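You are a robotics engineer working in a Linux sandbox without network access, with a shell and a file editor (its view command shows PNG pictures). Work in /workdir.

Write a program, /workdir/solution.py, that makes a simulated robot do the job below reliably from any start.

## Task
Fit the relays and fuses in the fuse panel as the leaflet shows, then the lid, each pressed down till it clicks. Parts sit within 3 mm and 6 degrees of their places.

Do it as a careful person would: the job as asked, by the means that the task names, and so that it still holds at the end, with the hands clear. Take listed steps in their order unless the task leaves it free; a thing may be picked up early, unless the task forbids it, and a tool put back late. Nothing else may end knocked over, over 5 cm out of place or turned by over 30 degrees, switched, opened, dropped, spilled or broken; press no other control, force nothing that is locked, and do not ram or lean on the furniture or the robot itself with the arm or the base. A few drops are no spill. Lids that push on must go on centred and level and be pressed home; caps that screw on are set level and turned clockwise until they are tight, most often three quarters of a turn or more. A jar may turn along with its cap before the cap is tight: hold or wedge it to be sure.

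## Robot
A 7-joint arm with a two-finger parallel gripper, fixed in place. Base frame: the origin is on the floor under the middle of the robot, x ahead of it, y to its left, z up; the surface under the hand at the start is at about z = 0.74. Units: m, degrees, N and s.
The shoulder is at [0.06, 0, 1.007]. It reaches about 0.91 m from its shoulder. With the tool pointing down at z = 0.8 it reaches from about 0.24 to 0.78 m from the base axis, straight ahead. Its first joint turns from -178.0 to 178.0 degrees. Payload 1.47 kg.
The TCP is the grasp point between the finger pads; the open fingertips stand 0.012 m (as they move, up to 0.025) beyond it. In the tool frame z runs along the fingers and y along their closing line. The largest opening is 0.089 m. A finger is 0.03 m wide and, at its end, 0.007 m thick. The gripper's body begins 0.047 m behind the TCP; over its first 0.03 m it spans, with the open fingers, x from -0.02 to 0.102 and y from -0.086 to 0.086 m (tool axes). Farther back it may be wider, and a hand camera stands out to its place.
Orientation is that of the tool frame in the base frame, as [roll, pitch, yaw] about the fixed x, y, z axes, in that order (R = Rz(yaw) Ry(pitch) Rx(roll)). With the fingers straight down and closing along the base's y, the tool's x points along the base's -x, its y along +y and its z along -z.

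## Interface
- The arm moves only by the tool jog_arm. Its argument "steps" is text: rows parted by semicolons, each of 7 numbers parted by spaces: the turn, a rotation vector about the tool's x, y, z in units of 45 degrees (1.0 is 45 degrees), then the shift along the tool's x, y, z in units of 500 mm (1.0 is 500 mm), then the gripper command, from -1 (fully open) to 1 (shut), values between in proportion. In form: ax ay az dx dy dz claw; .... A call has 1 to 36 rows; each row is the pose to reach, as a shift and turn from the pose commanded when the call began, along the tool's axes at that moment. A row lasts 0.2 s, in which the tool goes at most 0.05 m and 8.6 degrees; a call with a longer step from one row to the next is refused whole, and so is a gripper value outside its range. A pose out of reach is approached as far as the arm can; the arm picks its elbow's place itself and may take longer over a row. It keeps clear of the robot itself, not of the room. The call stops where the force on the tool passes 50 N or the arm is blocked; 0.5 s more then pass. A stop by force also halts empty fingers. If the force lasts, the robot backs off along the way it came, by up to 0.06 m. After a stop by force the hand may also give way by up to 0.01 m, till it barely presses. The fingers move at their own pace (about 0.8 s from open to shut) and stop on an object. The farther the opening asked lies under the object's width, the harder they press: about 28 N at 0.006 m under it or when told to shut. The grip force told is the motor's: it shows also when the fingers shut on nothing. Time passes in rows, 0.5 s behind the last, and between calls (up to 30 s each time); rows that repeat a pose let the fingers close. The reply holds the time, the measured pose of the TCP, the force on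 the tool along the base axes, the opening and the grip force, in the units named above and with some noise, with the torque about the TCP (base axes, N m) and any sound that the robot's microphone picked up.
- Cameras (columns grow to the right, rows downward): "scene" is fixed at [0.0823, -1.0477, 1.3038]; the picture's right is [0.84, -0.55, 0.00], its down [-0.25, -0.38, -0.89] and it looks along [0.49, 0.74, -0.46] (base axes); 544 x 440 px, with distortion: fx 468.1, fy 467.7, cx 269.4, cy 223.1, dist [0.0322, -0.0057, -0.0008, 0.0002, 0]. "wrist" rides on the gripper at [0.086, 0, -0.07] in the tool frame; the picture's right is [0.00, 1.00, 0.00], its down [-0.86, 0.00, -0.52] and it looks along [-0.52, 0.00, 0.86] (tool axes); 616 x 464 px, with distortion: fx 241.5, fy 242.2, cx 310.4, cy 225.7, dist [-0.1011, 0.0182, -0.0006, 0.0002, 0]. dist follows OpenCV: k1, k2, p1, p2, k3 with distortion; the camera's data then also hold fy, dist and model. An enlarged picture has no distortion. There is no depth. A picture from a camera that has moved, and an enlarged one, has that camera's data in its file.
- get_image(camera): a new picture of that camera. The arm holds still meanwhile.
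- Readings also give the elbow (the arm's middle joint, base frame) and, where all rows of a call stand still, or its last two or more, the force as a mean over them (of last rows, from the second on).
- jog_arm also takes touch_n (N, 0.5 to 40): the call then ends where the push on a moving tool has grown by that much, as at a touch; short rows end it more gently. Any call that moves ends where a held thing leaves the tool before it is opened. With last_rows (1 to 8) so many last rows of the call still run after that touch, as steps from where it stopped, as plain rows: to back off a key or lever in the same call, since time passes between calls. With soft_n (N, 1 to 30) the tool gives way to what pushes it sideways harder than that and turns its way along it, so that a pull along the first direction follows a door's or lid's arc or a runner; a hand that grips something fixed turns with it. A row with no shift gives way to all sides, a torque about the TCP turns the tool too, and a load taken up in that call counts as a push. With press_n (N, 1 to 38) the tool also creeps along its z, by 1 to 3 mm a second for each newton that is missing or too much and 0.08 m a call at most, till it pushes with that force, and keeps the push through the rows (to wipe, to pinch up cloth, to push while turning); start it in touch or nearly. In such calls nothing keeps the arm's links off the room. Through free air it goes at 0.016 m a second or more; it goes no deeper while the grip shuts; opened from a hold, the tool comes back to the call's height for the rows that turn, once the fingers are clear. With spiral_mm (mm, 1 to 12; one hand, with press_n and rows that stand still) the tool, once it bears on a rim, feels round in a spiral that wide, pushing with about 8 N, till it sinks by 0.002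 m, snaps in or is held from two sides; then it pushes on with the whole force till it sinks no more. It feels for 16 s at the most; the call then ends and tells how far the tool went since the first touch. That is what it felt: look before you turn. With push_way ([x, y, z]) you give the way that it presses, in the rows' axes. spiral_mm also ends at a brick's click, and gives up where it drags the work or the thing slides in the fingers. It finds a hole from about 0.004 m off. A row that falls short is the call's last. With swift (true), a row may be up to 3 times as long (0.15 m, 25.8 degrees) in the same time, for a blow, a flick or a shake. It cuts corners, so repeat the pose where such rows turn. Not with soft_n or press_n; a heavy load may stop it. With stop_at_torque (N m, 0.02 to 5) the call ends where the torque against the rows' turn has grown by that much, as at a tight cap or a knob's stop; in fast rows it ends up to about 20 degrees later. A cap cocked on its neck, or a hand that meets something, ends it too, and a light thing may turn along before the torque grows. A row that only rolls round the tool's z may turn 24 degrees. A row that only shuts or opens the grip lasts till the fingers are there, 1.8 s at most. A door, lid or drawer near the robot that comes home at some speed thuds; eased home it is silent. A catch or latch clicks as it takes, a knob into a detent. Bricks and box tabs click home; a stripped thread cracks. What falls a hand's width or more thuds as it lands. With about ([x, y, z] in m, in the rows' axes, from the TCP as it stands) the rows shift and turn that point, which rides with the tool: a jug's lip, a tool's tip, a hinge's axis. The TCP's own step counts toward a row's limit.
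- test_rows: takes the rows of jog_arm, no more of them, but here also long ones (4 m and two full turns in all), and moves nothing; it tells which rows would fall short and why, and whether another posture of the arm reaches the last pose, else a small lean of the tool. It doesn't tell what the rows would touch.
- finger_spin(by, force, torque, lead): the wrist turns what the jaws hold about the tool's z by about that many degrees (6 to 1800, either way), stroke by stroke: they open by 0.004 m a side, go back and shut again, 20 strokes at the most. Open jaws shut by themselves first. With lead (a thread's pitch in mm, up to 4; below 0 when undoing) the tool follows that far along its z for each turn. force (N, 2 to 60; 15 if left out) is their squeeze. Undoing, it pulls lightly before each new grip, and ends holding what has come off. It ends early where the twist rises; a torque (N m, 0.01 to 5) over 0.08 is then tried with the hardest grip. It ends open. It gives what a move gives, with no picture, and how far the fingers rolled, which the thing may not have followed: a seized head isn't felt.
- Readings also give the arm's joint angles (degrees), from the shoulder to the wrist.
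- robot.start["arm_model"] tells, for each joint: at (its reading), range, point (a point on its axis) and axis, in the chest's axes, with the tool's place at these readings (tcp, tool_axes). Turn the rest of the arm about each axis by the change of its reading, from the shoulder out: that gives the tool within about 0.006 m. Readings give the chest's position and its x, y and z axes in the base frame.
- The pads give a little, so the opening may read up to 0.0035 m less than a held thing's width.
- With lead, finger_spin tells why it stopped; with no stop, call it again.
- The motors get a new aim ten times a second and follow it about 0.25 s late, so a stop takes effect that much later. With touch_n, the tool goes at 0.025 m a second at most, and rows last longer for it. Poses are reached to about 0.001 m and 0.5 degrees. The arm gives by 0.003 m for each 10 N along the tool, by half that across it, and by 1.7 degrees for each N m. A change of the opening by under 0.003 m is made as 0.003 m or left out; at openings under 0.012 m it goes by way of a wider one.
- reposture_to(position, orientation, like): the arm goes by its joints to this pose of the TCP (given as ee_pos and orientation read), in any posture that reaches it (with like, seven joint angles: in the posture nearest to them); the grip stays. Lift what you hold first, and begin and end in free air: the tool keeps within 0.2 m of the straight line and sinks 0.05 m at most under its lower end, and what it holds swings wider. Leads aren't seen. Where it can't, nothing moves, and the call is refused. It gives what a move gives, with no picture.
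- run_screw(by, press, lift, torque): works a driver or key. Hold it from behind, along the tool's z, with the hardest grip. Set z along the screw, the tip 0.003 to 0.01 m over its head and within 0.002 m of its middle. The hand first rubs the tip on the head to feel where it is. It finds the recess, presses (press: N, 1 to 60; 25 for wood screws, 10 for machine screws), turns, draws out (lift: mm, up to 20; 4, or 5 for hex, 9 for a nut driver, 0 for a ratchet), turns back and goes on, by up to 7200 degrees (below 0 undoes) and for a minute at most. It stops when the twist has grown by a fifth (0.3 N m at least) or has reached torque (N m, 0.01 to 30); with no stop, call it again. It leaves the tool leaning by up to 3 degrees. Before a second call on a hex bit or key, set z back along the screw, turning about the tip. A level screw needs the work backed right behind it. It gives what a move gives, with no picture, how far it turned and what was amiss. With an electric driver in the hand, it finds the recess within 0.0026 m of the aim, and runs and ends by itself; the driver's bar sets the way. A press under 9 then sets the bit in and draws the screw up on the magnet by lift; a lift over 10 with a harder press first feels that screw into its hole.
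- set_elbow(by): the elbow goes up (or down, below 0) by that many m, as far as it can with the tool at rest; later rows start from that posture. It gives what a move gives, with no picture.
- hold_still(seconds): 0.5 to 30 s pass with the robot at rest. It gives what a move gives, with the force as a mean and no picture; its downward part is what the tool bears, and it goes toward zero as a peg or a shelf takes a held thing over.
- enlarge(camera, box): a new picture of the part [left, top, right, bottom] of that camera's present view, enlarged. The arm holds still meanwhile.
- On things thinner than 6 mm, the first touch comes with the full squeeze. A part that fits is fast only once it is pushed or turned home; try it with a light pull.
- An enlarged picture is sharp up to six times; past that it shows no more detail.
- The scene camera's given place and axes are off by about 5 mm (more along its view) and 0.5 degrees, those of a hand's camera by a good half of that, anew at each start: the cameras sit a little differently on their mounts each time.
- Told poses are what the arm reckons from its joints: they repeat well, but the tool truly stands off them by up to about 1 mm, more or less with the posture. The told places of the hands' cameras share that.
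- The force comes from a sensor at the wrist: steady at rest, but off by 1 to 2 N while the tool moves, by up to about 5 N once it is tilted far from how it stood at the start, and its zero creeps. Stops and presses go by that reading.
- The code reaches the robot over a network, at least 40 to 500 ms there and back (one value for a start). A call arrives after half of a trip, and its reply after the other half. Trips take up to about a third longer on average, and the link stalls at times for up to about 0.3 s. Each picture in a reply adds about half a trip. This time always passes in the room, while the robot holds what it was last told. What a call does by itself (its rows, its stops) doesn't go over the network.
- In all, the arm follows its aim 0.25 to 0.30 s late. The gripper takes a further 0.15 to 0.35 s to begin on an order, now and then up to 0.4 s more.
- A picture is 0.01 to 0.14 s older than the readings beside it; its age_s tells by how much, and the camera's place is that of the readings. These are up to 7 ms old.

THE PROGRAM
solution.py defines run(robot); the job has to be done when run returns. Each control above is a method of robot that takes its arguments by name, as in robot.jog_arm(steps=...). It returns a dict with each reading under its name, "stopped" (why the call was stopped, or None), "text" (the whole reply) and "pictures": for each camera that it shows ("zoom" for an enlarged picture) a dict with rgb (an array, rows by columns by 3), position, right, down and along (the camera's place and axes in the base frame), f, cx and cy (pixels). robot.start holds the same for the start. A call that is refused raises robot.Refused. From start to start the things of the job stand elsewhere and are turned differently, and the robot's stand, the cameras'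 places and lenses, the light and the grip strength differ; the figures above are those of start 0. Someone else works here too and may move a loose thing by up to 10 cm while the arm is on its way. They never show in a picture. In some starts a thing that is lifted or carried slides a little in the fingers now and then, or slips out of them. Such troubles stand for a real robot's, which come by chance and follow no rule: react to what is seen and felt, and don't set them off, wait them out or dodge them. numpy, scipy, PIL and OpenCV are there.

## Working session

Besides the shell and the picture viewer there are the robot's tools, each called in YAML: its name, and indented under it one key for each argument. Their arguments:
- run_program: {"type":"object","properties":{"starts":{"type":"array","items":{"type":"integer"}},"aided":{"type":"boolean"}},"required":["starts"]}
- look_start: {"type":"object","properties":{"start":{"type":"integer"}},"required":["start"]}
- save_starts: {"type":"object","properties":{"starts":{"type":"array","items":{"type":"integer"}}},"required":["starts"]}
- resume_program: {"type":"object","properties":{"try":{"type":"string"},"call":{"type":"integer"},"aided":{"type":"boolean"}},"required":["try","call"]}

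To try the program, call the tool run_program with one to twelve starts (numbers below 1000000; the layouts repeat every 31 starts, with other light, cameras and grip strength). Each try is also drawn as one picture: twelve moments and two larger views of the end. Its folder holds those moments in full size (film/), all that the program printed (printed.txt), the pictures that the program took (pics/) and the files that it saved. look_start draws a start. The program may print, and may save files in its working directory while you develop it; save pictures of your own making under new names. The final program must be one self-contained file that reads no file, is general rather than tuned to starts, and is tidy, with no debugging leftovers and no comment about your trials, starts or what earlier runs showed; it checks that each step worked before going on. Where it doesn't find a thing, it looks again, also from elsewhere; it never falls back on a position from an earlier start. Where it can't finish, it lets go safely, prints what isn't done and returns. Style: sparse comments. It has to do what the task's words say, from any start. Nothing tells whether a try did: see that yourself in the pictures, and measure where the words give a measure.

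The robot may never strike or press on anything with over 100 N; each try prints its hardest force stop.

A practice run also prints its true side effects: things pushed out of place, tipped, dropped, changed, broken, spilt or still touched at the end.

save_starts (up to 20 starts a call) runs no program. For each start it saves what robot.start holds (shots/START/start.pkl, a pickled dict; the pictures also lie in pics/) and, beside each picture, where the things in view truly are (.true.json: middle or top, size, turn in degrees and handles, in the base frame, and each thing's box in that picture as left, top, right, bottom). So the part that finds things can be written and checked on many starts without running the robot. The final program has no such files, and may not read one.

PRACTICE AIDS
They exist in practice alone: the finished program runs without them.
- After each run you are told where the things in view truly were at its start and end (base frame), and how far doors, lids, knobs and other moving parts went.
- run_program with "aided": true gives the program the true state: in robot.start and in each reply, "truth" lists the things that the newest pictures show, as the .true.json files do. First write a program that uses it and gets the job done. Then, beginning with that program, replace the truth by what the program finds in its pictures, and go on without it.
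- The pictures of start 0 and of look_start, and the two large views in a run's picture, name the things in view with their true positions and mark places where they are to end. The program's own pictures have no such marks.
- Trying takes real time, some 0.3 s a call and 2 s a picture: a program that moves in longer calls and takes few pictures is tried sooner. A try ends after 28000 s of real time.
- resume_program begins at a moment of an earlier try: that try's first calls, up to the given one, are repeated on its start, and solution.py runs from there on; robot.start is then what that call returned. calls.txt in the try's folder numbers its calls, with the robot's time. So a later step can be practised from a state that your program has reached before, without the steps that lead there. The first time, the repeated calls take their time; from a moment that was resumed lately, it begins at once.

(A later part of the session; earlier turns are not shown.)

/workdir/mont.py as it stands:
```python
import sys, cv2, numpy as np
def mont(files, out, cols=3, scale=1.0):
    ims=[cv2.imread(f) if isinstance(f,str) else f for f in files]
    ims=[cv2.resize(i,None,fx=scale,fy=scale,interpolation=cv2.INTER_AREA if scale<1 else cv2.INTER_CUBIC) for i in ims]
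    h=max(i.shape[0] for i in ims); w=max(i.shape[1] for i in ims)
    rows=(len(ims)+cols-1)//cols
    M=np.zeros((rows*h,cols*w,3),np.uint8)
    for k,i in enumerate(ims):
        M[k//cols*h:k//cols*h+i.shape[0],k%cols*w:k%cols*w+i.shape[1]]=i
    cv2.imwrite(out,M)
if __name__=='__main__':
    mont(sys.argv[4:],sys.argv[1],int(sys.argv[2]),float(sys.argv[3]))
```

```bash
cd /workdir; cat > tr.py <<'E'
import json,pickle,numpy as np
def truth(s):
    a=json.load(open(f'shots/{s}/pics/000_wrist.true.json'))['things']; b=json.load(open(f'shots/{s}/pics/000_scene.true.json'))['things']
    out=list(a)
    for t in b:
        if not any(t['centre']==u['centre'] for u in out): out.append(t)
    return out
if __name__=='__main__':
  for s in range(33):
    d=pickle.load(open(f'shots/{s}/start.pkl','rb'))
    T=truth(s)
    print('==',s,len(T),d['ee_pos'],d['orientation'],d['joint angles'],'f',d['pictures']['wrist']['f'], d['pictures']['wrist']['rgb'].shape)
    print('  '+'; '.join(f"{t['name'].split()[0]}{'R' if 'relay' in t['name'] else ''} {t['centre'][0]:.2f},{t['centre'][1]:.2f}"+(f" z{t['centre'][2]} tilt{t['tilt']}" if abs(t['tilt']-90)>3 and 'lid' not in t['name'] else '')+(f" yaw{t['yaw']} z{t['foot_top_z']}" if 'lid' in t['name'] else '') for t in sorted(T,key=lambda t:t['name'][::-1])))
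E
python3 tr.py
```

```text
== 0 15 [0.4484, -0.1146, 1.0557] [179.9, 0.0, 179.8] [-100.8, -43.2, 60.1, 114.8, 36.5, 90.4, 131.3] f 241.5 (464, 616, 3)
  panel 0.71,-0.52 yaw-114.0 z[0.74, 0.813]; red 0.73,0.31; yellow 0.50,-0.20; yellow 0.47,0.10; yellow 0.42,-0.08; green 0.70,0.08; green 0.39,0.21; orange 0.74,0.02; orange 0.73,-0.04; blue 0.71,-0.10; purpleR 0.37,-0.41; whiteR 0.42,-0.30; blackR 0.44,-0.18; blackR 0.41,-0.57; flasherR 0.56,-0.62
== 1 15 [0.3796, -0.0956, 1.0786] [-180.0, 0.0, -180.0] [-91.1, -51.5, 45.8, 122.3, 34.4, 97.3, 126.5] f 241.5 (464, 616, 3)
  panel 0.72,-0.33 yaw-50.0 z[0.74, 0.813]; red 0.69,0.31; yellow 0.74,0.22; yellow 0.44,-0.03; yellow 0.50,-0.02; green 0.41,0.06; green 0.73,0.07; orange 0.44,0.39; orange 0.72,0.41; blue 0.73,0.15; purpleR 0.37,-0.14; whiteR 0.46,-0.44; blackR 0.38,-0.40; blackR 0.57,-0.30; flasherR 0.47,-0.13
== 2 15 [0.3306, -0.3507, 0.9895] [-180.0, 0.0, -180.0] [-51.9, -5.8, -0.4, 119.6, 0.0, 66.2, 127.6] f 241.5 (464, 616, 3)
  panel 0.73,-0.57 yaw-138.0 z[0.74, 0.813]; red 0.53,0.32; yellow 0.46,-0.10; yellow 0.42,0.08; yellow 0.73,0.07; green 0.78,-0.03; green 0.42,0.18; orange 0.77,0.24; orange 0.47,0.24; blue 0.51,-0.04; purpleR 0.50,-0.22; whiteR 0.45,-0.39; blackR 0.53,-0.17; blackR 0.80,-0.10; flasherR 0.76,-0.22
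== 3 15 [0.4849, -0.1824, 1.0016] [-180.0, 0.0, 180.0] [-23.0, -2.5, -0.3, 114.1, 0.0, 68.5, 156.8] f 241.5 (464, 616, 3)
  panel 0.65,-0.27 yaw-85.0 z[0.74, 0.813]; red 0.34,0.24; yellow 0.67,0.16; yellow 0.49,0.39; yellow 0.74,0.12; green 0.49,0.46; green 0.47,0.30; orange 0.66,0.41; orange 0.73,0.30; blue 0.70,0.24; purpleR 0.44,-0.49; whiteR 0.65,-0.44; blackR 0.41,-0.43; blackR 0.43,-0.11; flasherR 0.44,0.04
== 4 15 [0.4049, 0.2247, 1.0309] [180.0, 0.0, 180.0] [53.4, -13.8, -18.3, 120.1, -4.5, 73.0, -143.1] f 241.5 (464, 616, 3)
  panel 0.66,-0.32 yaw87.0 z[0.74, 0.813]; red 0.40,0.27; yellow 0.67,0.45; yellow 0.70,0.17; yellow 0.51,0.18; green 0.50,-0.01; green 0.55,0.47; orange 0.74,0.28; orange 0.60,0.20; blue 0.45,0.09; purpleR 0.43,-0.27; whiteR 0.38,-0.34; blackR 0.61,-0.53; blackR 0.68,-0.13; flasherR 0.47,-0.09
== 5 15 [0.4608, 0.0471, 1.0325] [180.0, 0.0, -180.0] [90.0, -43.9, -61.2, 118.6, -37.5, 87.0, -140.4] f 241.5 (464, 616, 3)
  panel 0.67,-0.58 yaw-77.0 z[0.74, 0.813]; red 0.50,-0.13; yellow 0.72,-0.01; yellow 0.75,-0.23; yellow 0.47,-0.00; green 0.43,-0.07; green 0.70,0.16; orange 0.62,0.23; orange 0.74,-0.09; blue 0.42,0.15; purpleR 0.62,-0.42; whiteR 0.47,-0.28; blackR 0.44,-0.20; blackR 0.45,-0.38; flasherR 0.39,-0.71
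== 6 15 [0.4753, 0.243, 1.0152] [-179.9, 0.0, -180.0] [22.0, 0.7, 8.4, 108.1, -0.2, 71.2, -149.5] f 241.5 (464, 616, 3)
  panel 0.67,-0.31 yaw109.0 z[0.74, 0.813]; red 0.51,0.18; yellow 0.70,0.33; yellow 0.76,-0.03; yellow 0.58,0.50; green 0.47,0.07; green 0.76,0.14; orange 0.51,0.33; orange 0.36,0.22; blue 0.43,0.17; purpleR 0.39,-0.35; whiteR 0.46,-0.04; blackR 0.45,-0.27; blackR 0.50,-0.45; flasherR 0.60,-0.13
== 7 15 [0.4329, -0.3125, 1.0531] [180.0, 0.0, -180.0] [-37.2, 1.4, -2.9, 101.2, 0.1, 77.5, 140.0] f 241.5 (464, 616, 3)
  panel 0.70,-0.42 yaw153.0 z[0.74, 0.813]; red 0.48,0.12; yellow 0.45,0.20; yellow 0.43,0.03; yellow 0.49,0.01; green 0.48,0.38; green 0.70,0.25; orange 0.48,-0.08; orange 0.71,0.12; blue 0.66,0.39; purpleR 0.39,-0.45; whiteR 0.41,-0.37; blackR 0.37,-0.27; blackR 0.74,-0.02; flasherR 0.53,-0.37 z0.766 tilt0
== 8 15 [0.3882, -0.284, 1.0718] [-180.0, 0.0, -180.0] [-33.9, -8.8, -6.4, 109.2, -1.0, 79.6, 140.0] f 241.5 (464, 616, 3)
  panel 0.68,-0.26 yaw-76.0 z[0.74, 0.813]; red 0.57,0.19; yellow 0.69,0.41; yellow 0.64,0.20; yellow 0.44,0.13; green 0.75,0.23; green 0.73,0.08; orange 0.46,0.37; orange 0.51,0.05; blue 0.78,0.34; purpleR 0.63,-0.40; whiteR 0.76,-0.00; blackR 0.73,-0.10; blackR 0.65,-0.47; flasherR 0.45,-0.32
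== 9 15 [0.4755, -0.2269, 1.0253] [-180.0, 0.0, -180.0] [-26.7, -0.9, -2.0, 108.4, 0.0, 72.5, 151.4] f 241.5 (464, 616, 3)
  panel 0.66,-0.26 yaw93.0 z[0.74, 0.813]; red 0.73,0.37; yellow 0.43,0.21; yellow 0.73,0.05; yellow 0.69,0.28; green 0.71,0.12; green 0.41,0.32; orange 0.51,0.17; orange 0.46,0.38; blue 0.72,0.18; purpleR 0.32,-0.21; whiteR 0.38,-0.07; blackR 0.66,-0.49; blackR 0.48,0.05; flasherR 0.30,-0.31
== 10 15 [0.3839, 0.1264, 1.0572] [-179.9, 0.0, -179.8] [72.3, -34.9, -38.1, 125.7, -20.9, 83.6, -138.1] f 241.5 (464, 616, 3)
  panel 0.69,-0.54 yaw68.0 z[0.74, 0.813]; red 0.73,0.02; yellow 0.77,0.20; yellow 0.71,-0.11; yellow 0.62,0.32; green 0.44,0.20; green 0.72,0.11; orange 0.46,0.31; orange 0.46,0.04; blue 0.42,-0.03; purpleR 0.46,-0.59; whiteR 0.42,-0.46; blackR 0.62,-0.29; blackR 0.48,-0.15; flasherR 0.41,-0.24
== 11 15 [0.2701, -0.3043, 1.052] [179.9, 0.0, 180.0] [-53.1, -21.2, -1.9, 123.9, -0.7, 77.3, 125.3] f 241.5 (464, 616, 3)
  panel 0.65,-0.31 yaw-100.0 z[0.74, 0.813]; red 0.52,0.34; yellow 0.76,0.14; yellow 0.33,0.13; yellow 0.69,0.13; green 0.47,0.14; green 0.71,0.04; orange 0.41,-0.06; orange 0.77,0.21; blue 0.52,-0.01; purpleR 0.42,-0.39; whiteR 0.46,0.05; blackR 0.37,-0.14; blackR 0.51,-0.09; flasherR 0.63,-0.55
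== 12 15 [0.3933, 0.2445, 1.0561] [179.9, 0.1, 180.0] [45.5, -13.1, -8.2, 115.9, -1.9, 76.9, -142.1] f 241.5 (464, 616, 3)
  panel 0.67,-0.39 yaw102.0 z[0.74, 0.813]; red 0.52,0.17; yellow 0.72,0.19; yellow 0.46,0.06; yellow 0.40,0.40; green 0.45,0.14; green 0.71,0.13; orange 0.62,0.49; orange 0.76,0.28; blue 0.53,0.20; purpleR 0.45,-0.18; whiteR 0.52,0.09; blackR 0.69,-0.12; blackR 0.40,-0.01; flasherR 0.39,-0.40
== 13 15 [0.41, 0.3077, 0.9962] [-180.0, 0.0, -180.0] [41.4, -1.7, -0.1, 114.0, 0.0, 67.7, -138.7] f 241.5 (464, 616, 3)
  panel 0.67,-0.14 yaw-72.0 z[0.74, 0.813]; red 0.47,0.24; yellow 0.70,0.45; yellow 0.49,0.14; yellow 0.67,0.59; green 0.69,0.30; green 0.54,0.29; orange 0.74,0.24; orange 0.71,0.36; blue 0.42,0.37; purpleR 0.41,-0.23; whiteR 0.61,-0.35; blackR 0.75,-0.31; blackR 0.48,0.05; flasherR 0.45,-0.37
== 14 15 [0.4583, -0.0669, 1.0516] [-179.9, 0.0, -179.9] [-96.3, -46.8, 60.3, 115.2, 39.3, 91.9, 135.4] f 241.5 (464, 616, 3)
  panel 0.74,-0.35 yaw135.0 z[0.74, 0.813]; red 0.56,-0.06; yellow 0.44,0.30; yellow 0.52,0.35; yellow 0.79,0.04; green 0.49,0.18; green 0.54,0.13; orange 0.79,0.10; orange 0.81,0.18; blue 0.61,0.15; purpleR 0.41,-0.32; whiteR 0.53,-0.53; blackR 0.75,-0.19; blackR 0.53,0.07; flasherR 0.47,-0.36
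== 15 15 [0.3854, 0.1032, 1.0993] [-180.0, 0.0, -179.9] [72.5, -36.5, -37.8, 119.1, -21.4, 91.1, -140.0] f 241.5 (464, 616, 3)
  panel 0.72,-0.32 yaw-82.0 z[0.74, 0.813]; red 0.75,0.39; yellow 0.50,0.25; yellow 0.57,0.41; yellow 0.69,0.42; green 0.75,0.14; green 0.51,0.07; orange 0.74,0.29; orange 0.53,0.18; blue 0.43,0.26; purpleR 0.49,-0.52; whiteR 0.76,0.06; blackR 0.48,-0.06; blackR 0.52,-0.29; flasherR 0.72,-0.52
== 16 15 [0.3857, 0.2552, 1.0543] [-180.0, 0.0, -179.9] [41.6, -12.7, -3.2, 116.0, -0.7, 76.7, -141.4] f 241.5 (464, 616, 3)
  panel 0.65,-0.29 yaw-92.0 z[0.74, 0.813]; red 0.74,0.18; yellow 0.44,0.20; yellow 0.73,0.09; yellow 0.70,0.01; green 0.50,0.14; green 0.42,-0.03; orange 0.42,0.07; orange 0.64,0.43; blue 0.45,0.31; purpleR 0.44,-0.19; whiteR 0.31,-0.31; blackR 0.51,-0.53; blackR 0.42,-0.12; flasherR 0.49,-0.12
== 17 15 [0.412, 0.21, 1.0294] [-179.9, -0.1, -180.0] [54.5, -14.2, -21.2, 120.4, -5.3, 73.0, -144.5] f 241.5 (464, 616, 3)
  panel 0.66,-0.36 yaw107.0 z[0.74, 0.813]; red 0.78,0.20; yellow 0.56,0.09; yellow 0.40,0.04; yellow 0.72,0.00; green 0.63,0.38; green 0.76,-0.07; orange 0.48,0.10; orange 0.47,0.29; blue 0.50,0.03; purpleR 0.42,-0.26; whiteR 0.43,-0.02; blackR 0.48,-0.20; blackR 0.47,-0.08; flasherR 0.40,-0.09
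== 18 15 [0.2882, 0.2625, 1.0019] [-180.0, 0.0, -179.9] [48.3, -25.1, 0.6, 135.3, 0.3, 69.7, -131.4] f 241.5 (464, 616, 3)
  panel 0.65,-0.36 yaw-80.0 z[0.74, 0.813]; red 0.63,0.44; yellow 0.49,0.05; yellow 0.39,0.00; yellow 0.71,0.37; green 0.45,0.28; green 0.69,0.24; orange 0.42,0.13; orange 0.69,0.18; blue 0.62,0.14; purpleR 0.31,-0.16; whiteR 0.41,-0.31; blackR 0.34,-0.42; blackR 0.48,-0.57; flasherR 0.47,-0.36
== 19 15 [0.4589, 0.0622, 0.9977] [179.8, 0.0, -180.0] [91.2, -43.9, -64.0, 123.5, -38.9, 81.6, -138.0] f 241.5 (464, 616, 3)
  panel 0.67,-0.20 yaw-73.0 z[0.74, 0.813]; red 0.73,0.17; yellow 0.73,0.26; yellow 0.40,0.27; yellow 0.44,0.41; green 0.75,0.04; green 0.50,-0.05; orange 0.75,0.35; orange 0.41,0.16; blue 0.35,0.20; purpleR 0.41,-0.46; whiteR 0.59,-0.47; blackR 0.70,-0.36; blackR 0.41,-0.05; flasherR 0.37,-0.34
== 20 15 [0.3524, -0.3647, 1.0912] [180.0, -0.1, -179.9] [-50.7, -2.0, -0.6, 98.8, -0.1, 83.3, 128.7] f 241.5 (464, 616, 3)
  panel 0.68,-0.33 yaw-71.0 z[0.74, 0.813]; red 0.73,0.34; yellow 0.51,0.37; yellow 0.46,0.03; yellow 0.43,0.12; green 0.52,0.08; green 0.73,-0.04; orange 0.45,-0.09; orange 0.76,0.20; blue 0.72,0.08; purpleR 0.56,-0.56; whiteR 0.40,-0.34; blackR 0.45,-0.49; blackR 0.47,-0.35; flasherR 0.70,-0.16
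== 21 15 [0.1859, 0.312, 1.0099] [-179.9, 0.0, -179.9] [68.1, -27.5, 0.0, 135.8, 0.0, 71.7, -112.0] f 241.5 (464, 616, 3)
  panel 0.71,-0.36 yaw100.0 z[0.74, 0.813]; red 0.69,0.38; yellow 0.52,0.20; yellow 0.66,0.55; yellow 0.41,0.15; green 0.70,0.29; green 0.57,0.54; orange 0.74,0.17; orange 0.72,0.21; blue 0.62,0.25 z0.746 tilt72; purpleR 0.43,-0.37; whiteR 0.72,0.09; blackR 0.48,0.13; blackR 0.49,-0.03; flasherR 0.42,-0.08
== 22 15 [0.3907, 0.1005, 1.1006] [179.9, 0.1, 179.8] [71.8, -35.7, -38.1, 118.4, -21.1, 90.7, -140.9] f 241.5 (464, 616, 3)
  panel 0.70,-0.60 yaw-53.0 z[0.74, 0.813]; red 0.75,-0.20; yellow 0.39,0.05; yellow 0.74,-0.07; yellow 0.71,0.01; green 0.45,0.09; green 0.68,0.10; orange 0.43,-0.08; orange 0.39,-0.15; blue 0.77,0.10; purpleR 0.42,-0.55; whiteR 0.50,-0.22; blackR 0.37,-0.60; blackR 0.69,-0.43; flasherR 0.48,-0.38
== 23 15 [0.3822, -0.0862, 1.0851] [-179.9, 0.0, -180.0] [-90.2, -51.6, 45.6, 121.2, 34.4, 98.4, 127.9] f 241.5 (464, 616, 3)
  panel 0.65,-0.26 yaw-110.0 z[0.74, 0.813]; red 0.42,0.20; yellow 0.75,0.14; yellow 0.41,0.30; yellow 0.47,0.30; green 0.35,0.22; green 0.63,0.19 z0.761 tilt0; orange 0.51,-0.14; orange 0.47,0.14; blue 0.73,0.32; purpleR 0.55,-0.52; whiteR 0.45,0.02; blackR 0.43,-0.17; blackR 0.65,-0.54; flasherR 0.37,-0.05
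== 24 15 [0.3895, -0.0449, 1.0972] [-179.6, 0.0, -179.8] [-83.6, -51.4, 44.9, 119.1, 33.8, 100.1, 135.0] f 241.5 (464, 616, 3)
  panel 0.34,-0.27 yaw-91.0 z[0.74, 0.813]; red 0.42,0.23; yellow 0.56,0.19; yellow 0.68,0.27; yellow 0.73,0.20; green 0.49,0.14; green 0.67,0.43; orange 0.48,0.41; orange 0.75,0.05; blue 0.48,0.19; purpleR 0.62,-0.33; whiteR 0.47,0.07; blackR 0.72,-0.26; blackR 0.68,-0.15; flasherR 0.38,-0.09
== 25 15 [0.4414, 0.0738, 1.0857] [180.0, 0.0, -180.0] [86.5, -38.0, -53.5, 113.4, -29.7, 91.3, -141.1] f 241.5 (464, 616, 3)
  panel 0.67,-0.33 yaw-86.0 z[0.74, 0.813]; red 0.74,0.03; yellow 0.53,0.34; yellow 0.70,0.12; yellow 0.81,0.22; green 0.44,0.05; green 0.74,-0.08; orange 0.58,0.10; orange 0.45,0.15; blue 0.43,-0.12; purpleR 0.42,-0.38; whiteR 0.37,-0.55; blackR 0.34,-0.40; blackR 0.36,-0.27; flasherR 0.50,-0.02
== 26 15 [0.3255, -0.2903, 1.0168] [-180.0, 0.0, 180.0] [-47.8, -16.3, 0.3, 125.5, 0.1, 70.8, 132.4] f 241.5 (464, 616, 3)
  panel 0.71,-0.50 yaw-88.0 z[0.74, 0.813]; red 0.81,0.08; yellow 0.48,0.12; yellow 0.53,0.05; yellow 0.57,0.38; green 0.52,0.24; green 0.44,-0.02; orange 0.77,0.14; orange 0.80,0.23; blue 0.64,0.40; purpleR 0.43,-0.42; whiteR 0.80,0.00; blackR 0.54,-0.12; blackR 0.70,-0.24; flasherR 0.47,-0.34
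== 27 15 [0.4284, -0.1757, 1.0581] [180.0, 0.0, 179.9] [-43.8, -14.5, 16.0, 116.4, 4.0, 77.6, 151.0] f 241.5 (464, 616, 3)
  panel 0.72,-0.34 yaw174.0 z[0.74, 0.813]; red 0.43,0.16; yellow 0.44,0.10; yellow 0.38,0.32; yellow 0.50,0.13; green 0.38,0.24; green 0.45,0.30; orange 0.38,0.18; orange 0.48,0.20; blue 0.73,0.18; purpleR 0.30,-0.24; whiteR 0.39,-0.18; blackR 0.43,-0.47; blackR 0.46,-0.02; flasherR 0.44,-0.38
== 28 15 [0.3776, -0.1039, 1.0775] [-180.0, 0.0, -179.9] [-92.0, -51.0, 45.8, 122.5, 34.1, 96.8, 125.5] f 241.5 (464, 616, 3)
  panel 0.69,-0.46 yaw111.0 z[0.74, 0.813]; red 0.76,0.37; yellow 0.37,0.00; yellow 0.50,0.39; yellow 0.44,-0.01; green 0.67,0.19; green 0.77,-0.01; orange 0.75,0.13; orange 0.70,0.04; blue 0.74,-0.06; purpleR 0.35,-0.22; whiteR 0.46,-0.45; blackR 0.41,-0.38; blackR 0.47,-0.16; flasherR 0.81,-0.20
== 29 15 [0.3419, -0.343, 1.0332] [180.0, 0.0, -180.0] [-49.3, -6.7, -1.3, 113.4, -0.1, 73.3, 129.5] f 241.5 (464, 616, 3)
  panel 0.64,-0.40 yaw76.0 z[0.74, 0.813]; red 0.75,0.16; yellow 0.63,0.33; yellow 0.44,0.13; yellow 0.76,0.32; green 0.71,-0.07; green 0.76,0.00; orange 0.41,0.20; orange 0.69,0.26; blue 0.48,-0.04; purpleR 0.40,-0.53; whiteR 0.37,-0.19; blackR 0.64,-0.24; blackR 0.44,0.04; flasherR 0.44,-0.26
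== 30 15 [0.4152, -0.2043, 1.0474] [-180.0, 0.0, -179.8] [-39.4, -13.6, 8.4, 117.8, 2.0, 75.6, 148.1] f 241.5 (464, 616, 3)
  panel 0.63,-0.28 yaw-90.0 z[0.74, 0.813]; red 0.70,0.30; yellow 0.59,0.41; yellow 0.66,0.43; yellow 0.46,0.19; green 0.44,0.27; green 0.45,0.08; orange 0.72,-0.00; orange 0.70,0.20; blue 0.33,0.18; purpleR 0.59,-0.43; whiteR 0.41,-0.32; blackR 0.65,-0.48; blackR 0.42,-0.07; flasherR 0.48,-0.07
== 31 15 [0.3902, -0.2252, 1.0859] [180.0, 0.0, -179.9] [-40.9, -15.3, 5.6, 113.2, 1.5, 82.1, 144.2] f 241.5 (464, 616, 3)
  panel 0.71,-0.52 yaw-114.0 z[0.74, 0.813]; red 0.73,0.31; yellow 0.50,-0.20; yellow 0.47,0.10; yellow 0.42,-0.08; green 0.70,0.08; green 0.39,0.21; orange 0.74,0.02; orange 0.73,-0.04; blue 0.71,-0.10; purpleR 0.37,-0.41; whiteR 0.42,-0.30; blackR 0.44,-0.18; blackR 0.41,-0.57; flasherR 0.56,-0.62
== 32 15 [0.3834, -0.3294, 1.0297] [179.9, 0.0, 179.9] [-44.8, -3.3, -0.7, 110.3, 0.0, 73.1, 134.6] f 241.5 (464, 616, 3)
  panel 0.72,-0.33 yaw-50.0 z[0.74, 0.813]; red 0.69,0.31; yellow 0.74,0.22; yellow 0.44,-0.03; yellow 0.50,-0.03; green 0.41,0.06; green 0.73,0.07; orange 0.44,0.39; orange 0.72,0.41; blue 0.73,0.15; purpleR 0.37,-0.14; whiteR 0.46,-0.44; blackR 0.38,-0.40; blackR 0.57,-0.30; flasherR 0.47,-0.13
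```

```bash
cd /workdir; cat > lib0.py <<'E'
import numpy as np, cv2, pickle
from scipy.spatial.transform import Rotation as Rot
def R_of(r): return Rot.from_euler('xyz', r['orientation'], degrees=True).as_matrix()
DOWN=np.diag([-1.,1,-1])
def Rz(a): return Rot.from_euler('z',a,degrees=True).as_matrix()
def Ry(a): return Rot.from_euler('y',a,degrees=True).as_matrix()
def Rx(a): return Rot.from_euler('x',a,degrees=True).as_matrix()
class Arm:
    def __init__(s,robot):
        s.r=robot; s.last=robot.start; s.p=np.array(s.last['ee_pos']); s.R=R_of(s.last); s.g=-1; s.n=0
    def go(s,p,R=None,g=None,**kw):
        if R is None: R=s.R
        if g is not None: s.g=g
        p=np.array(p,float)
        d=s.R.T@(p-s.p); rv=Rot.from_matrix(s.R.T@R).as_rotvec(degrees=True)
        n=int(max(1,np.ceil(np.linalg.norm(d)/0.04),np.ceil(np.linalg.norm(rv)/8)))
        rows=';'.join(' '.join(f'{v:.5f}' for v in [*(rv*k/n/45),*(d*k/n/.5),s.g]) for k in range(1,n+1))
        s.last=s.r.jog_arm(steps=rows,**kw)
        s.p=p; s.R=R
        print(s.last['text'].replace('\n',' | '), list(s.last['pictures']))
        return s.last
    def save(s,name,r):
        pickle.dump(r,open(f'{name}.pkl','wb'))
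E
cat lib0.py > solution.py; cat >> solution.py <<'E'
def run(robot):
    a=Arm(robot)
    a.go([0.55,0,1.0],DOWN)
    r=robot.get_image(camera='wrist'); a.save('top',r)
    a.go([0.55,0,1.0],Ry(-45)@DOWN)
    r=robot.get_image(camera='wrist'); a.save('leaf',r)
    r=robot.enlarge(camera='wrist',box=[200,100,400,250]); a.save('leafz',r)
    print({k:(v if k!='rgb' else v.shape) for k,v in r['pictures']['zoom'].items()})
    a.go([0.62,0,0.95],Ry(-35)@DOWN)
    r=robot.get_image(camera='wrist'); a.save('leaf2',r)
    a.go([0.6,0.0,0.86],DOWN)
    r=robot.get_image(camera='wrist'); a.save('pan',r)
    r=robot.enlarge(camera='wrist',box=[150,100,450,325]); a.save('panz',r)
E
```

```text
(no output)
```

run_program:
  starts: [0]
  aided: true

```text
start 0: the program ran to its end; ended at 7 s after 10 calls; force stops 0; side effects: none; picture: runs/004_start0/film.png
truly, at the start (base frame, m): blue sixty amp fuse middle [0.715, -0.103, 0.744], turned -80.0 degrees; yellow twenty amp fuse middle [0.501, -0.2, 0.744], turned -100.0 degrees; orange forty amp fuse middle [0.739, 0.018, 0.744], turned -123.0 degrees; green thirty amp fuse middle [0.7, 0.084, 0.744], turned -114.0 degrees; yellow twenty amp fuse middle [0.469, 0.1, 0.744], turned 17.0 degrees; red fifty amp fuse middle [0.734, 0.307, 0.744], turned 115.0 degrees; green thirty amp fuse middle [0.391, 0.213, 0.744], turned -75.0 degrees; yellow twenty amp fuse middle [0.422, -0.079, 0.744], turned -36.0 degrees; orange forty amp fuse middle [0.73, -0.039, 0.744], turned -11.0 degrees; black relay middle [0.441, -0.176, 0.754], turned -94.0 degrees; white relay middle [0.424, -0.305, 0.754], turned -81.0 degrees; black relay middle [0.412, -0.567, 0.754], turned -133.0 degrees; purple relay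 middle [0.366, -0.405, 0.754], turned -31.0 degrees; flasher relay middle [0.564, -0.617, 0.754], turned -115.0 degrees; panel lid middle [0.708, -0.523, 0.777], turned -114.0 degrees
truly, at the end (base frame, m): blue sixty amp fuse middle [0.715, -0.103, 0.744], turned -80.0 degrees; yellow twenty amp fuse middle [0.501, -0.2, 0.744], turned -100.0 degrees; orange forty amp fuse middle [0.739, 0.018, 0.744], turned -123.0 degrees; green thirty amp fuse middle [0.7, 0.084, 0.744], turned -114.0 degrees; yellow twenty amp fuse middle [0.469, 0.1, 0.744], turned 17.0 degrees; red fifty amp fuse middle [0.734, 0.307, 0.744], turned 115.0 degrees; green thirty amp fuse middle [0.391, 0.213, 0.744], turned -75.0 degrees; yellow twenty amp fuse middle [0.422, -0.079, 0.744], turned -36.0 degrees; orange forty amp fuse middle [0.73, -0.039, 0.744], turned -11.0 degrees; black relay middle [0.441, -0.176, 0.754], turned -94.0 degrees; white relay middle [0.424, -0.305, 0.754], turned -81.0 degrees; black relay middle [0.412, -0.567, 0.754], turned -133.0 degrees; purple relay middle [0.366, -0.405, 0.754], turned -31.0 degrees; flasher relay middle [0.564, -0.617, 0.754], turned -115.0 degrees; panel lid middle [0.708, -0.523, 0.777], turned -114.0 degrees; leaflet middle [0.911, -0.076, 0.873], turned -83.0 degrees
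time: 1.6 | ee_pos: [0.5499, -0.0005, 0.9996] | orientation: [180.0, -0.1, 179.7] | ft_force: [-0.1, -0.2, 0.4] | moment: [0.01, -0.02, 0.01] | width: 0.0887 | grip_force: 0.1 | joint angles: [-106.5, -47.0, 80.7, 104.7, 46.2, 86.7, 146.8] | elbow: [0.169, 0.1849, 1.213] | joints allow a turn about the tool's z of: [40.0, -350.0] | chest position: [-0.0002, -0.0, 1.007] | chest axes: [[1.0, 0.0, 0.0], [0.0, 1.0, 0.0], [0.0, 0.0, 1.0]] []
time: 3.6 | ee_pos: [0.5498, -0.0005, 1.0001] | orientation: [179.8, 45.0, 179.7] | ft_force: [0.5, -0.3, -0.2] | moment: [0.05, 0.02, 0.07] | width: 0.0887 | grip_force: 0.1 | joint angles: [-73.9, -55.1, 67.1, 142.8, 90.9, 44.1, 120.1] | elbow: [0.043, 0.2328, 1.191] | joints allow a turn about the tool's z of: [50.0, -290.0] | chest position: [-0.0002, -0.0, 1.007] | chest axes: [[1.0, 0.0, 0.0], [0.0, 1.0, 0.0], [0.0, 0.0, 1.0]] []
{'position': array([4.386e-01, 3.000e-04, 9.890e-01]), 'right': array([0.0045, 1.    , 0.0022]), 'down': array([ 0.2424, -0.0032,  0.9702]), 'along': array([ 0.9702, -0.0039, -0.2424]), 'f': 710.5, 'cx': 341.2, 'cy': 387.8, 'age_s': 0.031, 'rgb': (462, 616, 3)}
time: 5.1 | ee_pos: [0.6196, 0.0001, 0.9497] | orientation: [-180.0, 34.9, 180.0] | ft_force: [0.5, 0.0, -0.2] | moment: [0.01, 0.03, 0.05] | width: 0.0887 | grip_force: 0.1 | joint angles: [-95.9, -51.3, 85.4, 126.3, 84.2, 46.4, 126.4] | elbow: [0.135, 0.2188, 1.1939] | joints allow a turn about the tool's z of: [40.0, -340.0] | chest position: [-0.0001, -0.0, 1.007] | chest axes: [[1.0, 0.0, -0.0001], [0.0, 1.0, 0.0], [0.0001, 0.0, 1.0]] []
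time: 6.8 | ee_pos: [0.5999, 0.0, 0.8598] | orientation: [179.9, -0.1, 179.8] | ft_force: [-0.1, 0.0, 0.1] | moment: [0.01, -0.04, 0.0] | width: 0.0887 | grip_force: 0.1 | joint angles: [-118.9, -56.4, 99.6, 104.8, 58.7, 74.2, 143.8] | elbow: [0.2259, 0.1932, 1.162] | joints allow a turn about the tool's z of: [30.0, -350.0] | chest position: [-0.0002, -0.0, 1.007] | chest axes: [[1.0, 0.0, 0.0], [0.0, 1.0, 0.0], [0.0, 0.0, 1.0]] []
```

```bash
cd /workdir; ls -R runs/004_start0; cat runs/004_start0/calls.txt | cut -c1-200; python3 mont.py v/a.png 3 1 runs/004_start0/pics/0*[1-9]*.png
```

```text
runs/004_start0:
calls.txt
film
film.png
leaf.pkl
leaf2.pkl
leafz.pkl
pan.pkl
panz.pkl
pics
printed.txt
solution.py
top.pkl

runs/004_start0/film:
00_0s.png
01_0s.png
02_0s.png
03_5s.png
04_5s.png
05_5s.png
06_5s.png
07_5s.png
08_5s.png
09_7s.png
10_7s.png
11_7s.png

runs/004_start0/pics:
000_scene.json
000_scene.png
000_wrist.json
000_wrist.png
002_wrist.json
002_wrist.png
004_wrist.json
004_wrist.png
005_zoom.json
005_zoom.png
008_wrist.json
008_wrist.png
010_wrist.json
010_wrist.png
011_zoom.json
011_zoom.png
1 1.6 s jog_arm
2 1.7 s get_image
3 3.6 s jog_arm
4 3.7 s get_image
5 3.8 s enlarge
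6 5.1 s jog_arm
7 5.2 s get_image
8 6.8 s jog_arm
9 6.9 s get_image
10 7.1 s enlarge
```

View /workdir/v/a.png

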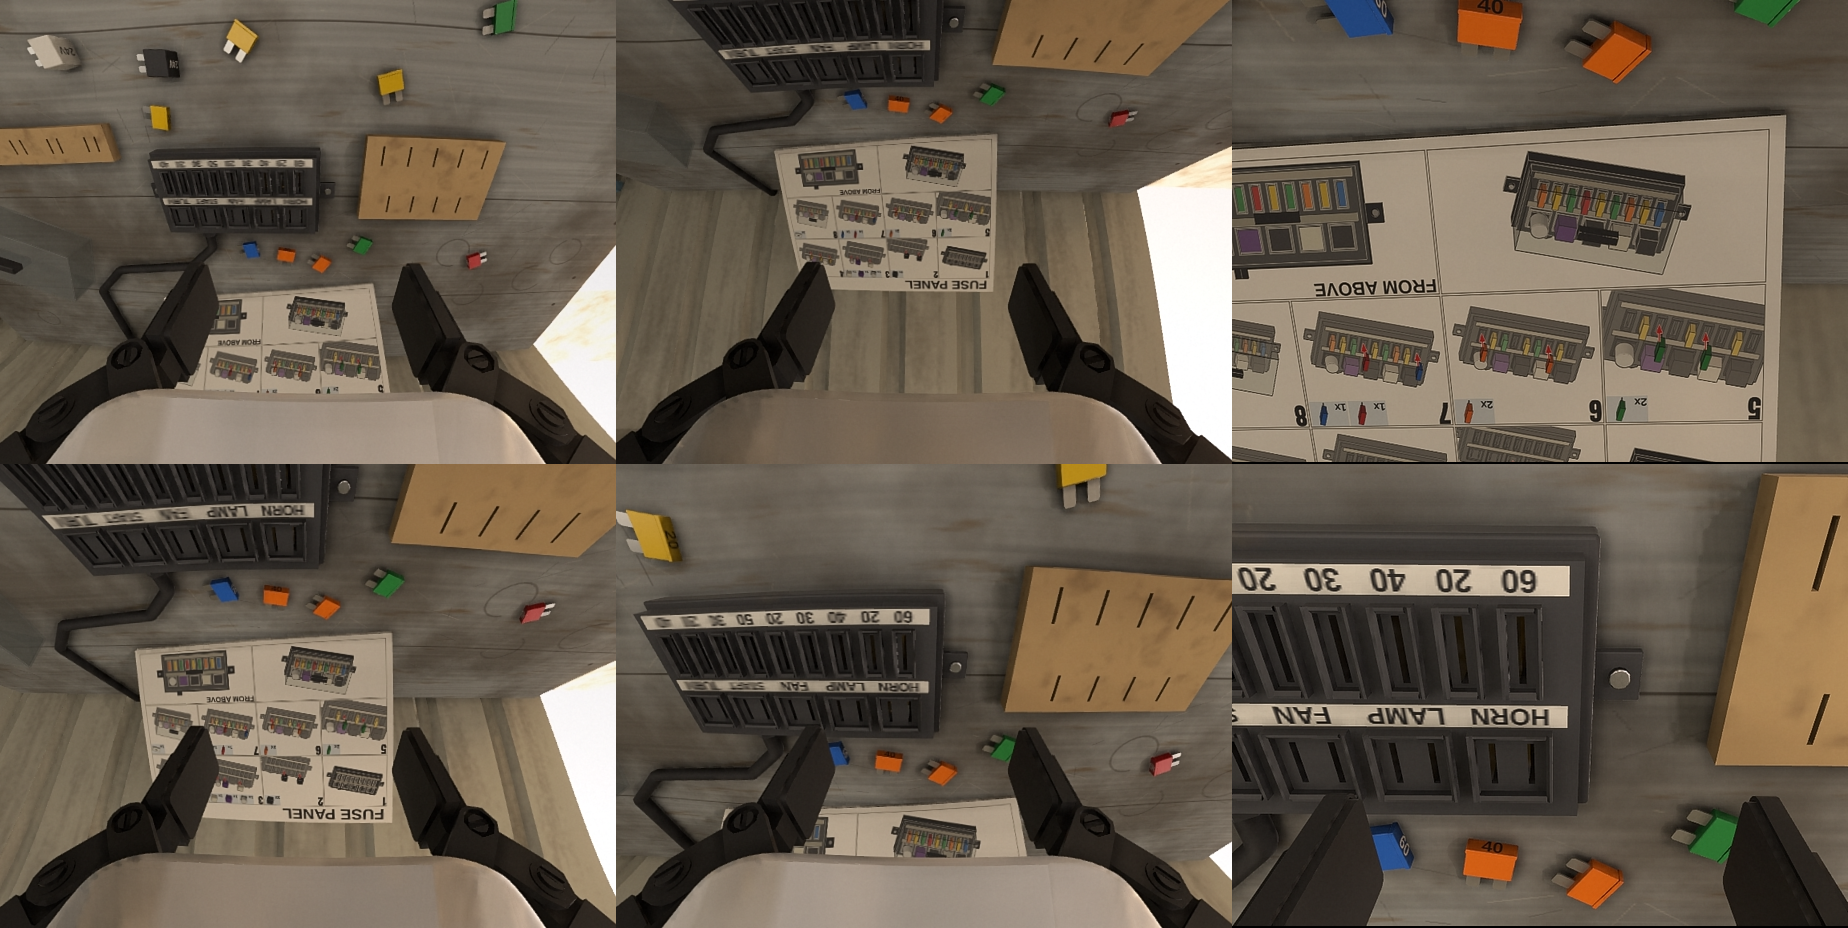

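```bash
cd /workdir; cat lib0.py > solution.py; cat >> solution.py <<'E'
def zoom_at(robot,a,P,half,name):
    R=a.R; c=a.p+R@np.array([0.086,0,-0.07])
    right=R@[0,1,0]; down=R@[-0.8568,0,-0.5155]; al=R@[-0.5155,0,0.8568]
    d=np.array(P)-c; x=d@right/(d@al); y=d@down/(d@al); r2=x*x+y*y; k=1-0.1011*r2+0.0182*r2*r2
    u=310.4+241.5*x*k; v=225.7+242.2*y*k; h=half/(d@al)*241.5
    r=robot.enlarge(camera='wrist',box=[int(u-h),int(v-h*.75),int(u+h),int(v+h*.75)]); a.save(name,r)
def run(robot):
    a=Arm(robot)
    a.go([0.62,-0.07,1.0],Ry(-25)@DOWN)
    r=robot.get_image(camera='wrist'); a.save('leaf',r)
    C=np.array([0.911,-0.076,0.873]); ex=Rz(7)@[0,1,0]; up=Rz(7)@[0.42,0,0.9]
    k=0
    for j in (1,0,-1):
        for i in (1.5,0.5,-0.5,-1.5):
            zoom_at(robot,a,C+ex*i*0.085+up*(j*0.078-0.01),0.058,f'lz{k}'); k+=1
    Rv=Ry(31)@DOWN
    def above(P,h,Rv=Rv):
        a.go(np.array(P)+[0,0,h]-Rv@np.array([0.086,0,-0.07]),Rv)
    above([0.6,-0.07,0.76],0.25)
    r=robot.get_image(camera='wrist'); a.save('pan',r)
    zoom_at(robot,a,[0.6,-0.07,0.76],0.14,'pz')
    zoom_at(robot,a,[0.6,-0.0,0.76],0.07,'pz1')
    zoom_at(robot,a,[0.6,-0.14,0.76],0.07,'pz2')
    zoom_at(robot,a,[0.501,-0.2,0.744],0.035,'f1')
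    zoom_at(robot,a,[0.441,-0.176,0.754],0.035,'r1')
    zoom_at(robot,a,[0.422,-0.079,0.744],0.035,'f2')
    above([0.55,-0.5,0.76],0.25)
    r=robot.get_image(camera='wrist'); a.save('lid',r)
    zoom_at(robot,a,[0.708,-0.523,0.777],0.14,'lidz')
    zoom_at(robot,a,[0.564,-0.617,0.754],0.035,'fl')
    zoom_at(robot,a,[0.412,-0.567,0.754],0.035,'r2')
    zoom_at(robot,a,[0.366,-0.405,0.754],0.035,'r3')
    zoom_at(robot,a,[0.424,-0.305,0.754],0.035,'r4')
E
```

```text
(no output)
```

run_program:
  starts: [0]

```text
start 0: the program crashed; ended at 8 s after 25 calls; force stops 0; side effects: none; picture: runs/005_start0/film.png
truly, at the start (base frame, m): blue sixty amp fuse middle [0.715, -0.103, 0.744], turned -80.0 degrees; yellow twenty amp fuse middle [0.501, -0.2, 0.744], turned -100.0 degrees; orange forty amp fuse middle [0.739, 0.018, 0.744], turned -123.0 degrees; green thirty amp fuse middle [0.7, 0.084, 0.744], turned -114.0 degrees; yellow twenty amp fuse middle [0.469, 0.1, 0.744], turned 17.0 degrees; red fifty amp fuse middle [0.734, 0.307, 0.744], turned 115.0 degrees; green thirty amp fuse middle [0.391, 0.213, 0.744], turned -75.0 degrees; yellow twenty amp fuse middle [0.422, -0.079, 0.744], turned -36.0 degrees; orange forty amp fuse middle [0.73, -0.039, 0.744], turned -11.0 degrees; black relay middle [0.441, -0.176, 0.754], turned -94.0 degrees; white relay middle [0.424, -0.305, 0.754], turned -81.0 degrees; black relay middle [0.412, -0.567, 0.754], turned -133.0 degrees; purple relay middle [0.366, -0.405, 0.754], turned -31.0 degrees; flasher relay middle [0.564, -0.617, 0.754], turned -115.0 degrees; panel lid middle [0.708, -0.523, 0.777], turned -114.0 degrees
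truly, at the end (base frame, m): blue sixty amp fuse middle [0.715, -0.103, 0.744], turned -80.0 degrees; yellow twenty amp fuse middle [0.501, -0.2, 0.744], turned -100.0 degrees; orange forty amp fuse middle [0.739, 0.018, 0.744], turned -123.0 degrees; green thirty amp fuse middle [0.7, 0.084, 0.744], turned -114.0 degrees; yellow twenty amp fuse middle [0.469, 0.1, 0.744], turned 17.0 degrees; red fifty amp fuse middle [0.734, 0.307, 0.744], turned 115.0 degrees; green thirty amp fuse middle [0.391, 0.213, 0.744], turned -75.0 degrees; yellow twenty amp fuse middle [0.422, -0.079, 0.744], turned -36.0 degrees; orange forty amp fuse middle [0.73, -0.039, 0.744], turned -11.0 degrees; black relay middle [0.441, -0.176, 0.754], turned -94.0 degrees; white relay middle [0.424, -0.305, 0.754], turned -81.0 degrees; black relay middle [0.412, -0.567, 0.754], turned -133.0 degrees; purple relay middle [0.366, -0.405, 0.754], turned -31.0 degrees; flasher relay middle [0.564, -0.617, 0.754], turned -115.0 degrees; panel lid middle [0.708, -0.523, 0.777], turned -114.0 degrees; leaflet middle [0.911, -0.076, 0.873], turned -83.0 degrees
time: 1.8 | ee_pos: [0.6199, -0.0702, 1.0] | orientation: [180.0, 24.7, 179.9] | ft_force: [0.3, -0.2, -0.2] | moment: [0.04, 0.02, 0.05] | width: 0.0887 | grip_force: 0.0 | joint angles: [-108.5, -43.0, 83.0, 114.3, 62.4, 59.0, 132.7] | elbow: [0.171, 0.1689, 1.2258] | joints allow a turn about the tool's z of: [40.0, -340.0] | chest position: [-0.0002, -0.0, 1.007] | chest axes: [[1.0, 0.0, 0.0], [0.0, 1.0, 0.0], [0.0, 0.0, 1.0]] []
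time: 5.5 | ee_pos: [0.6354, -0.0693, 0.9093] | orientation: [-179.6, -28.3, 179.8] | ft_force: [0.1, 0.3, 0.1] | moment: [-0.04, -0.03, 0.01] | width: 0.0887 | grip_force: 0.0 | joint angles: [-174.5, -70.8, 119.7, 23.7, 46.7, 123.6, 161.8] | elbow: [0.348, -0.0179, 1.079] | out of reach, approached as far as the arm can: row 7 (row 7: joint 1 at its end (1 is at the shoulder); short by 0.004 m and 3.0 degrees) | joints allow a turn about the tool's z of: [10.0, -330.0] | chest position: [-0.0002, -0.0, 1.007] | chest axes: [[1.0, -0.0001, 0.0], [0.0001, 1.0, -0.0001], [0.0, 0.0001, 1.0]] []
time: 7.5 | ee_pos: [0.6262, -0.1287, 0.9083] | orientation: [-180.0, -28.1, 179.9] | ft_force: [-0.1, 0.8, 0.4] | moment: [-0.12, -0.08, 0.03] | width: 0.0887 | grip_force: 0.2 | joint angles: [-175.0, -72.2, 106.6, 29.5, 54.2, 123.0, 152.1] | elbow: [0.347, -0.025, 1.0821] | out of reach, approached as far as the arm can: row 2 (row 2: joint 1 at its end (1 is at the shoulder); short by 0.02 m and 0.0 degrees) | joints allow a turn about the tool's z of: [20.0, -330.0] | chest position: [-0.0002, -0.0, 1.007] | chest axes: [[1.0, -0.0001, 0.0], [0.0001, 1.0, 0.0], [0.0, 0.0, 1.0]] []
Traceback (most recent call last):
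  File "solution.py", line 52, in run
    zoom_at(robot,a,[0.708,-0.523,0.777],0.14,'lidz')
    ~~~~~~~^^^^^^^^^^^^^^^^^^^^^^^^^^^^^^^^^^^^^^^^^^
  File "solution.py", line 29, in zoom_at
    r=robot.enlarge(camera='wrist',box=[int(u-h),int(v-h*.75),int(u+h),int(v+h*.75)]); a.save(name,r)
Refused: 491 is not a number from 0 to 464
```

```bash
cd /workdir; python3 - <<'E'
import pickle,cv2,numpy as np
from mont import mont
L=lambda n: cv2.cvtColor(list(pickle.load(open(f'runs/005_start0/{n}.pkl','rb'))['pictures'].values())[0]['rgb'],cv2.COLOR_RGB2BGR)[::-1,::-1].copy()
mont([L(f'lz{k}') for k in range(12)],'v/a.png',4,0.8)
mont([L(k) for k in 'pan pz pz1 pz2 f1 r1 f2'.split()],'v/b.png',3,1)
E
```

```text
(no output)
```

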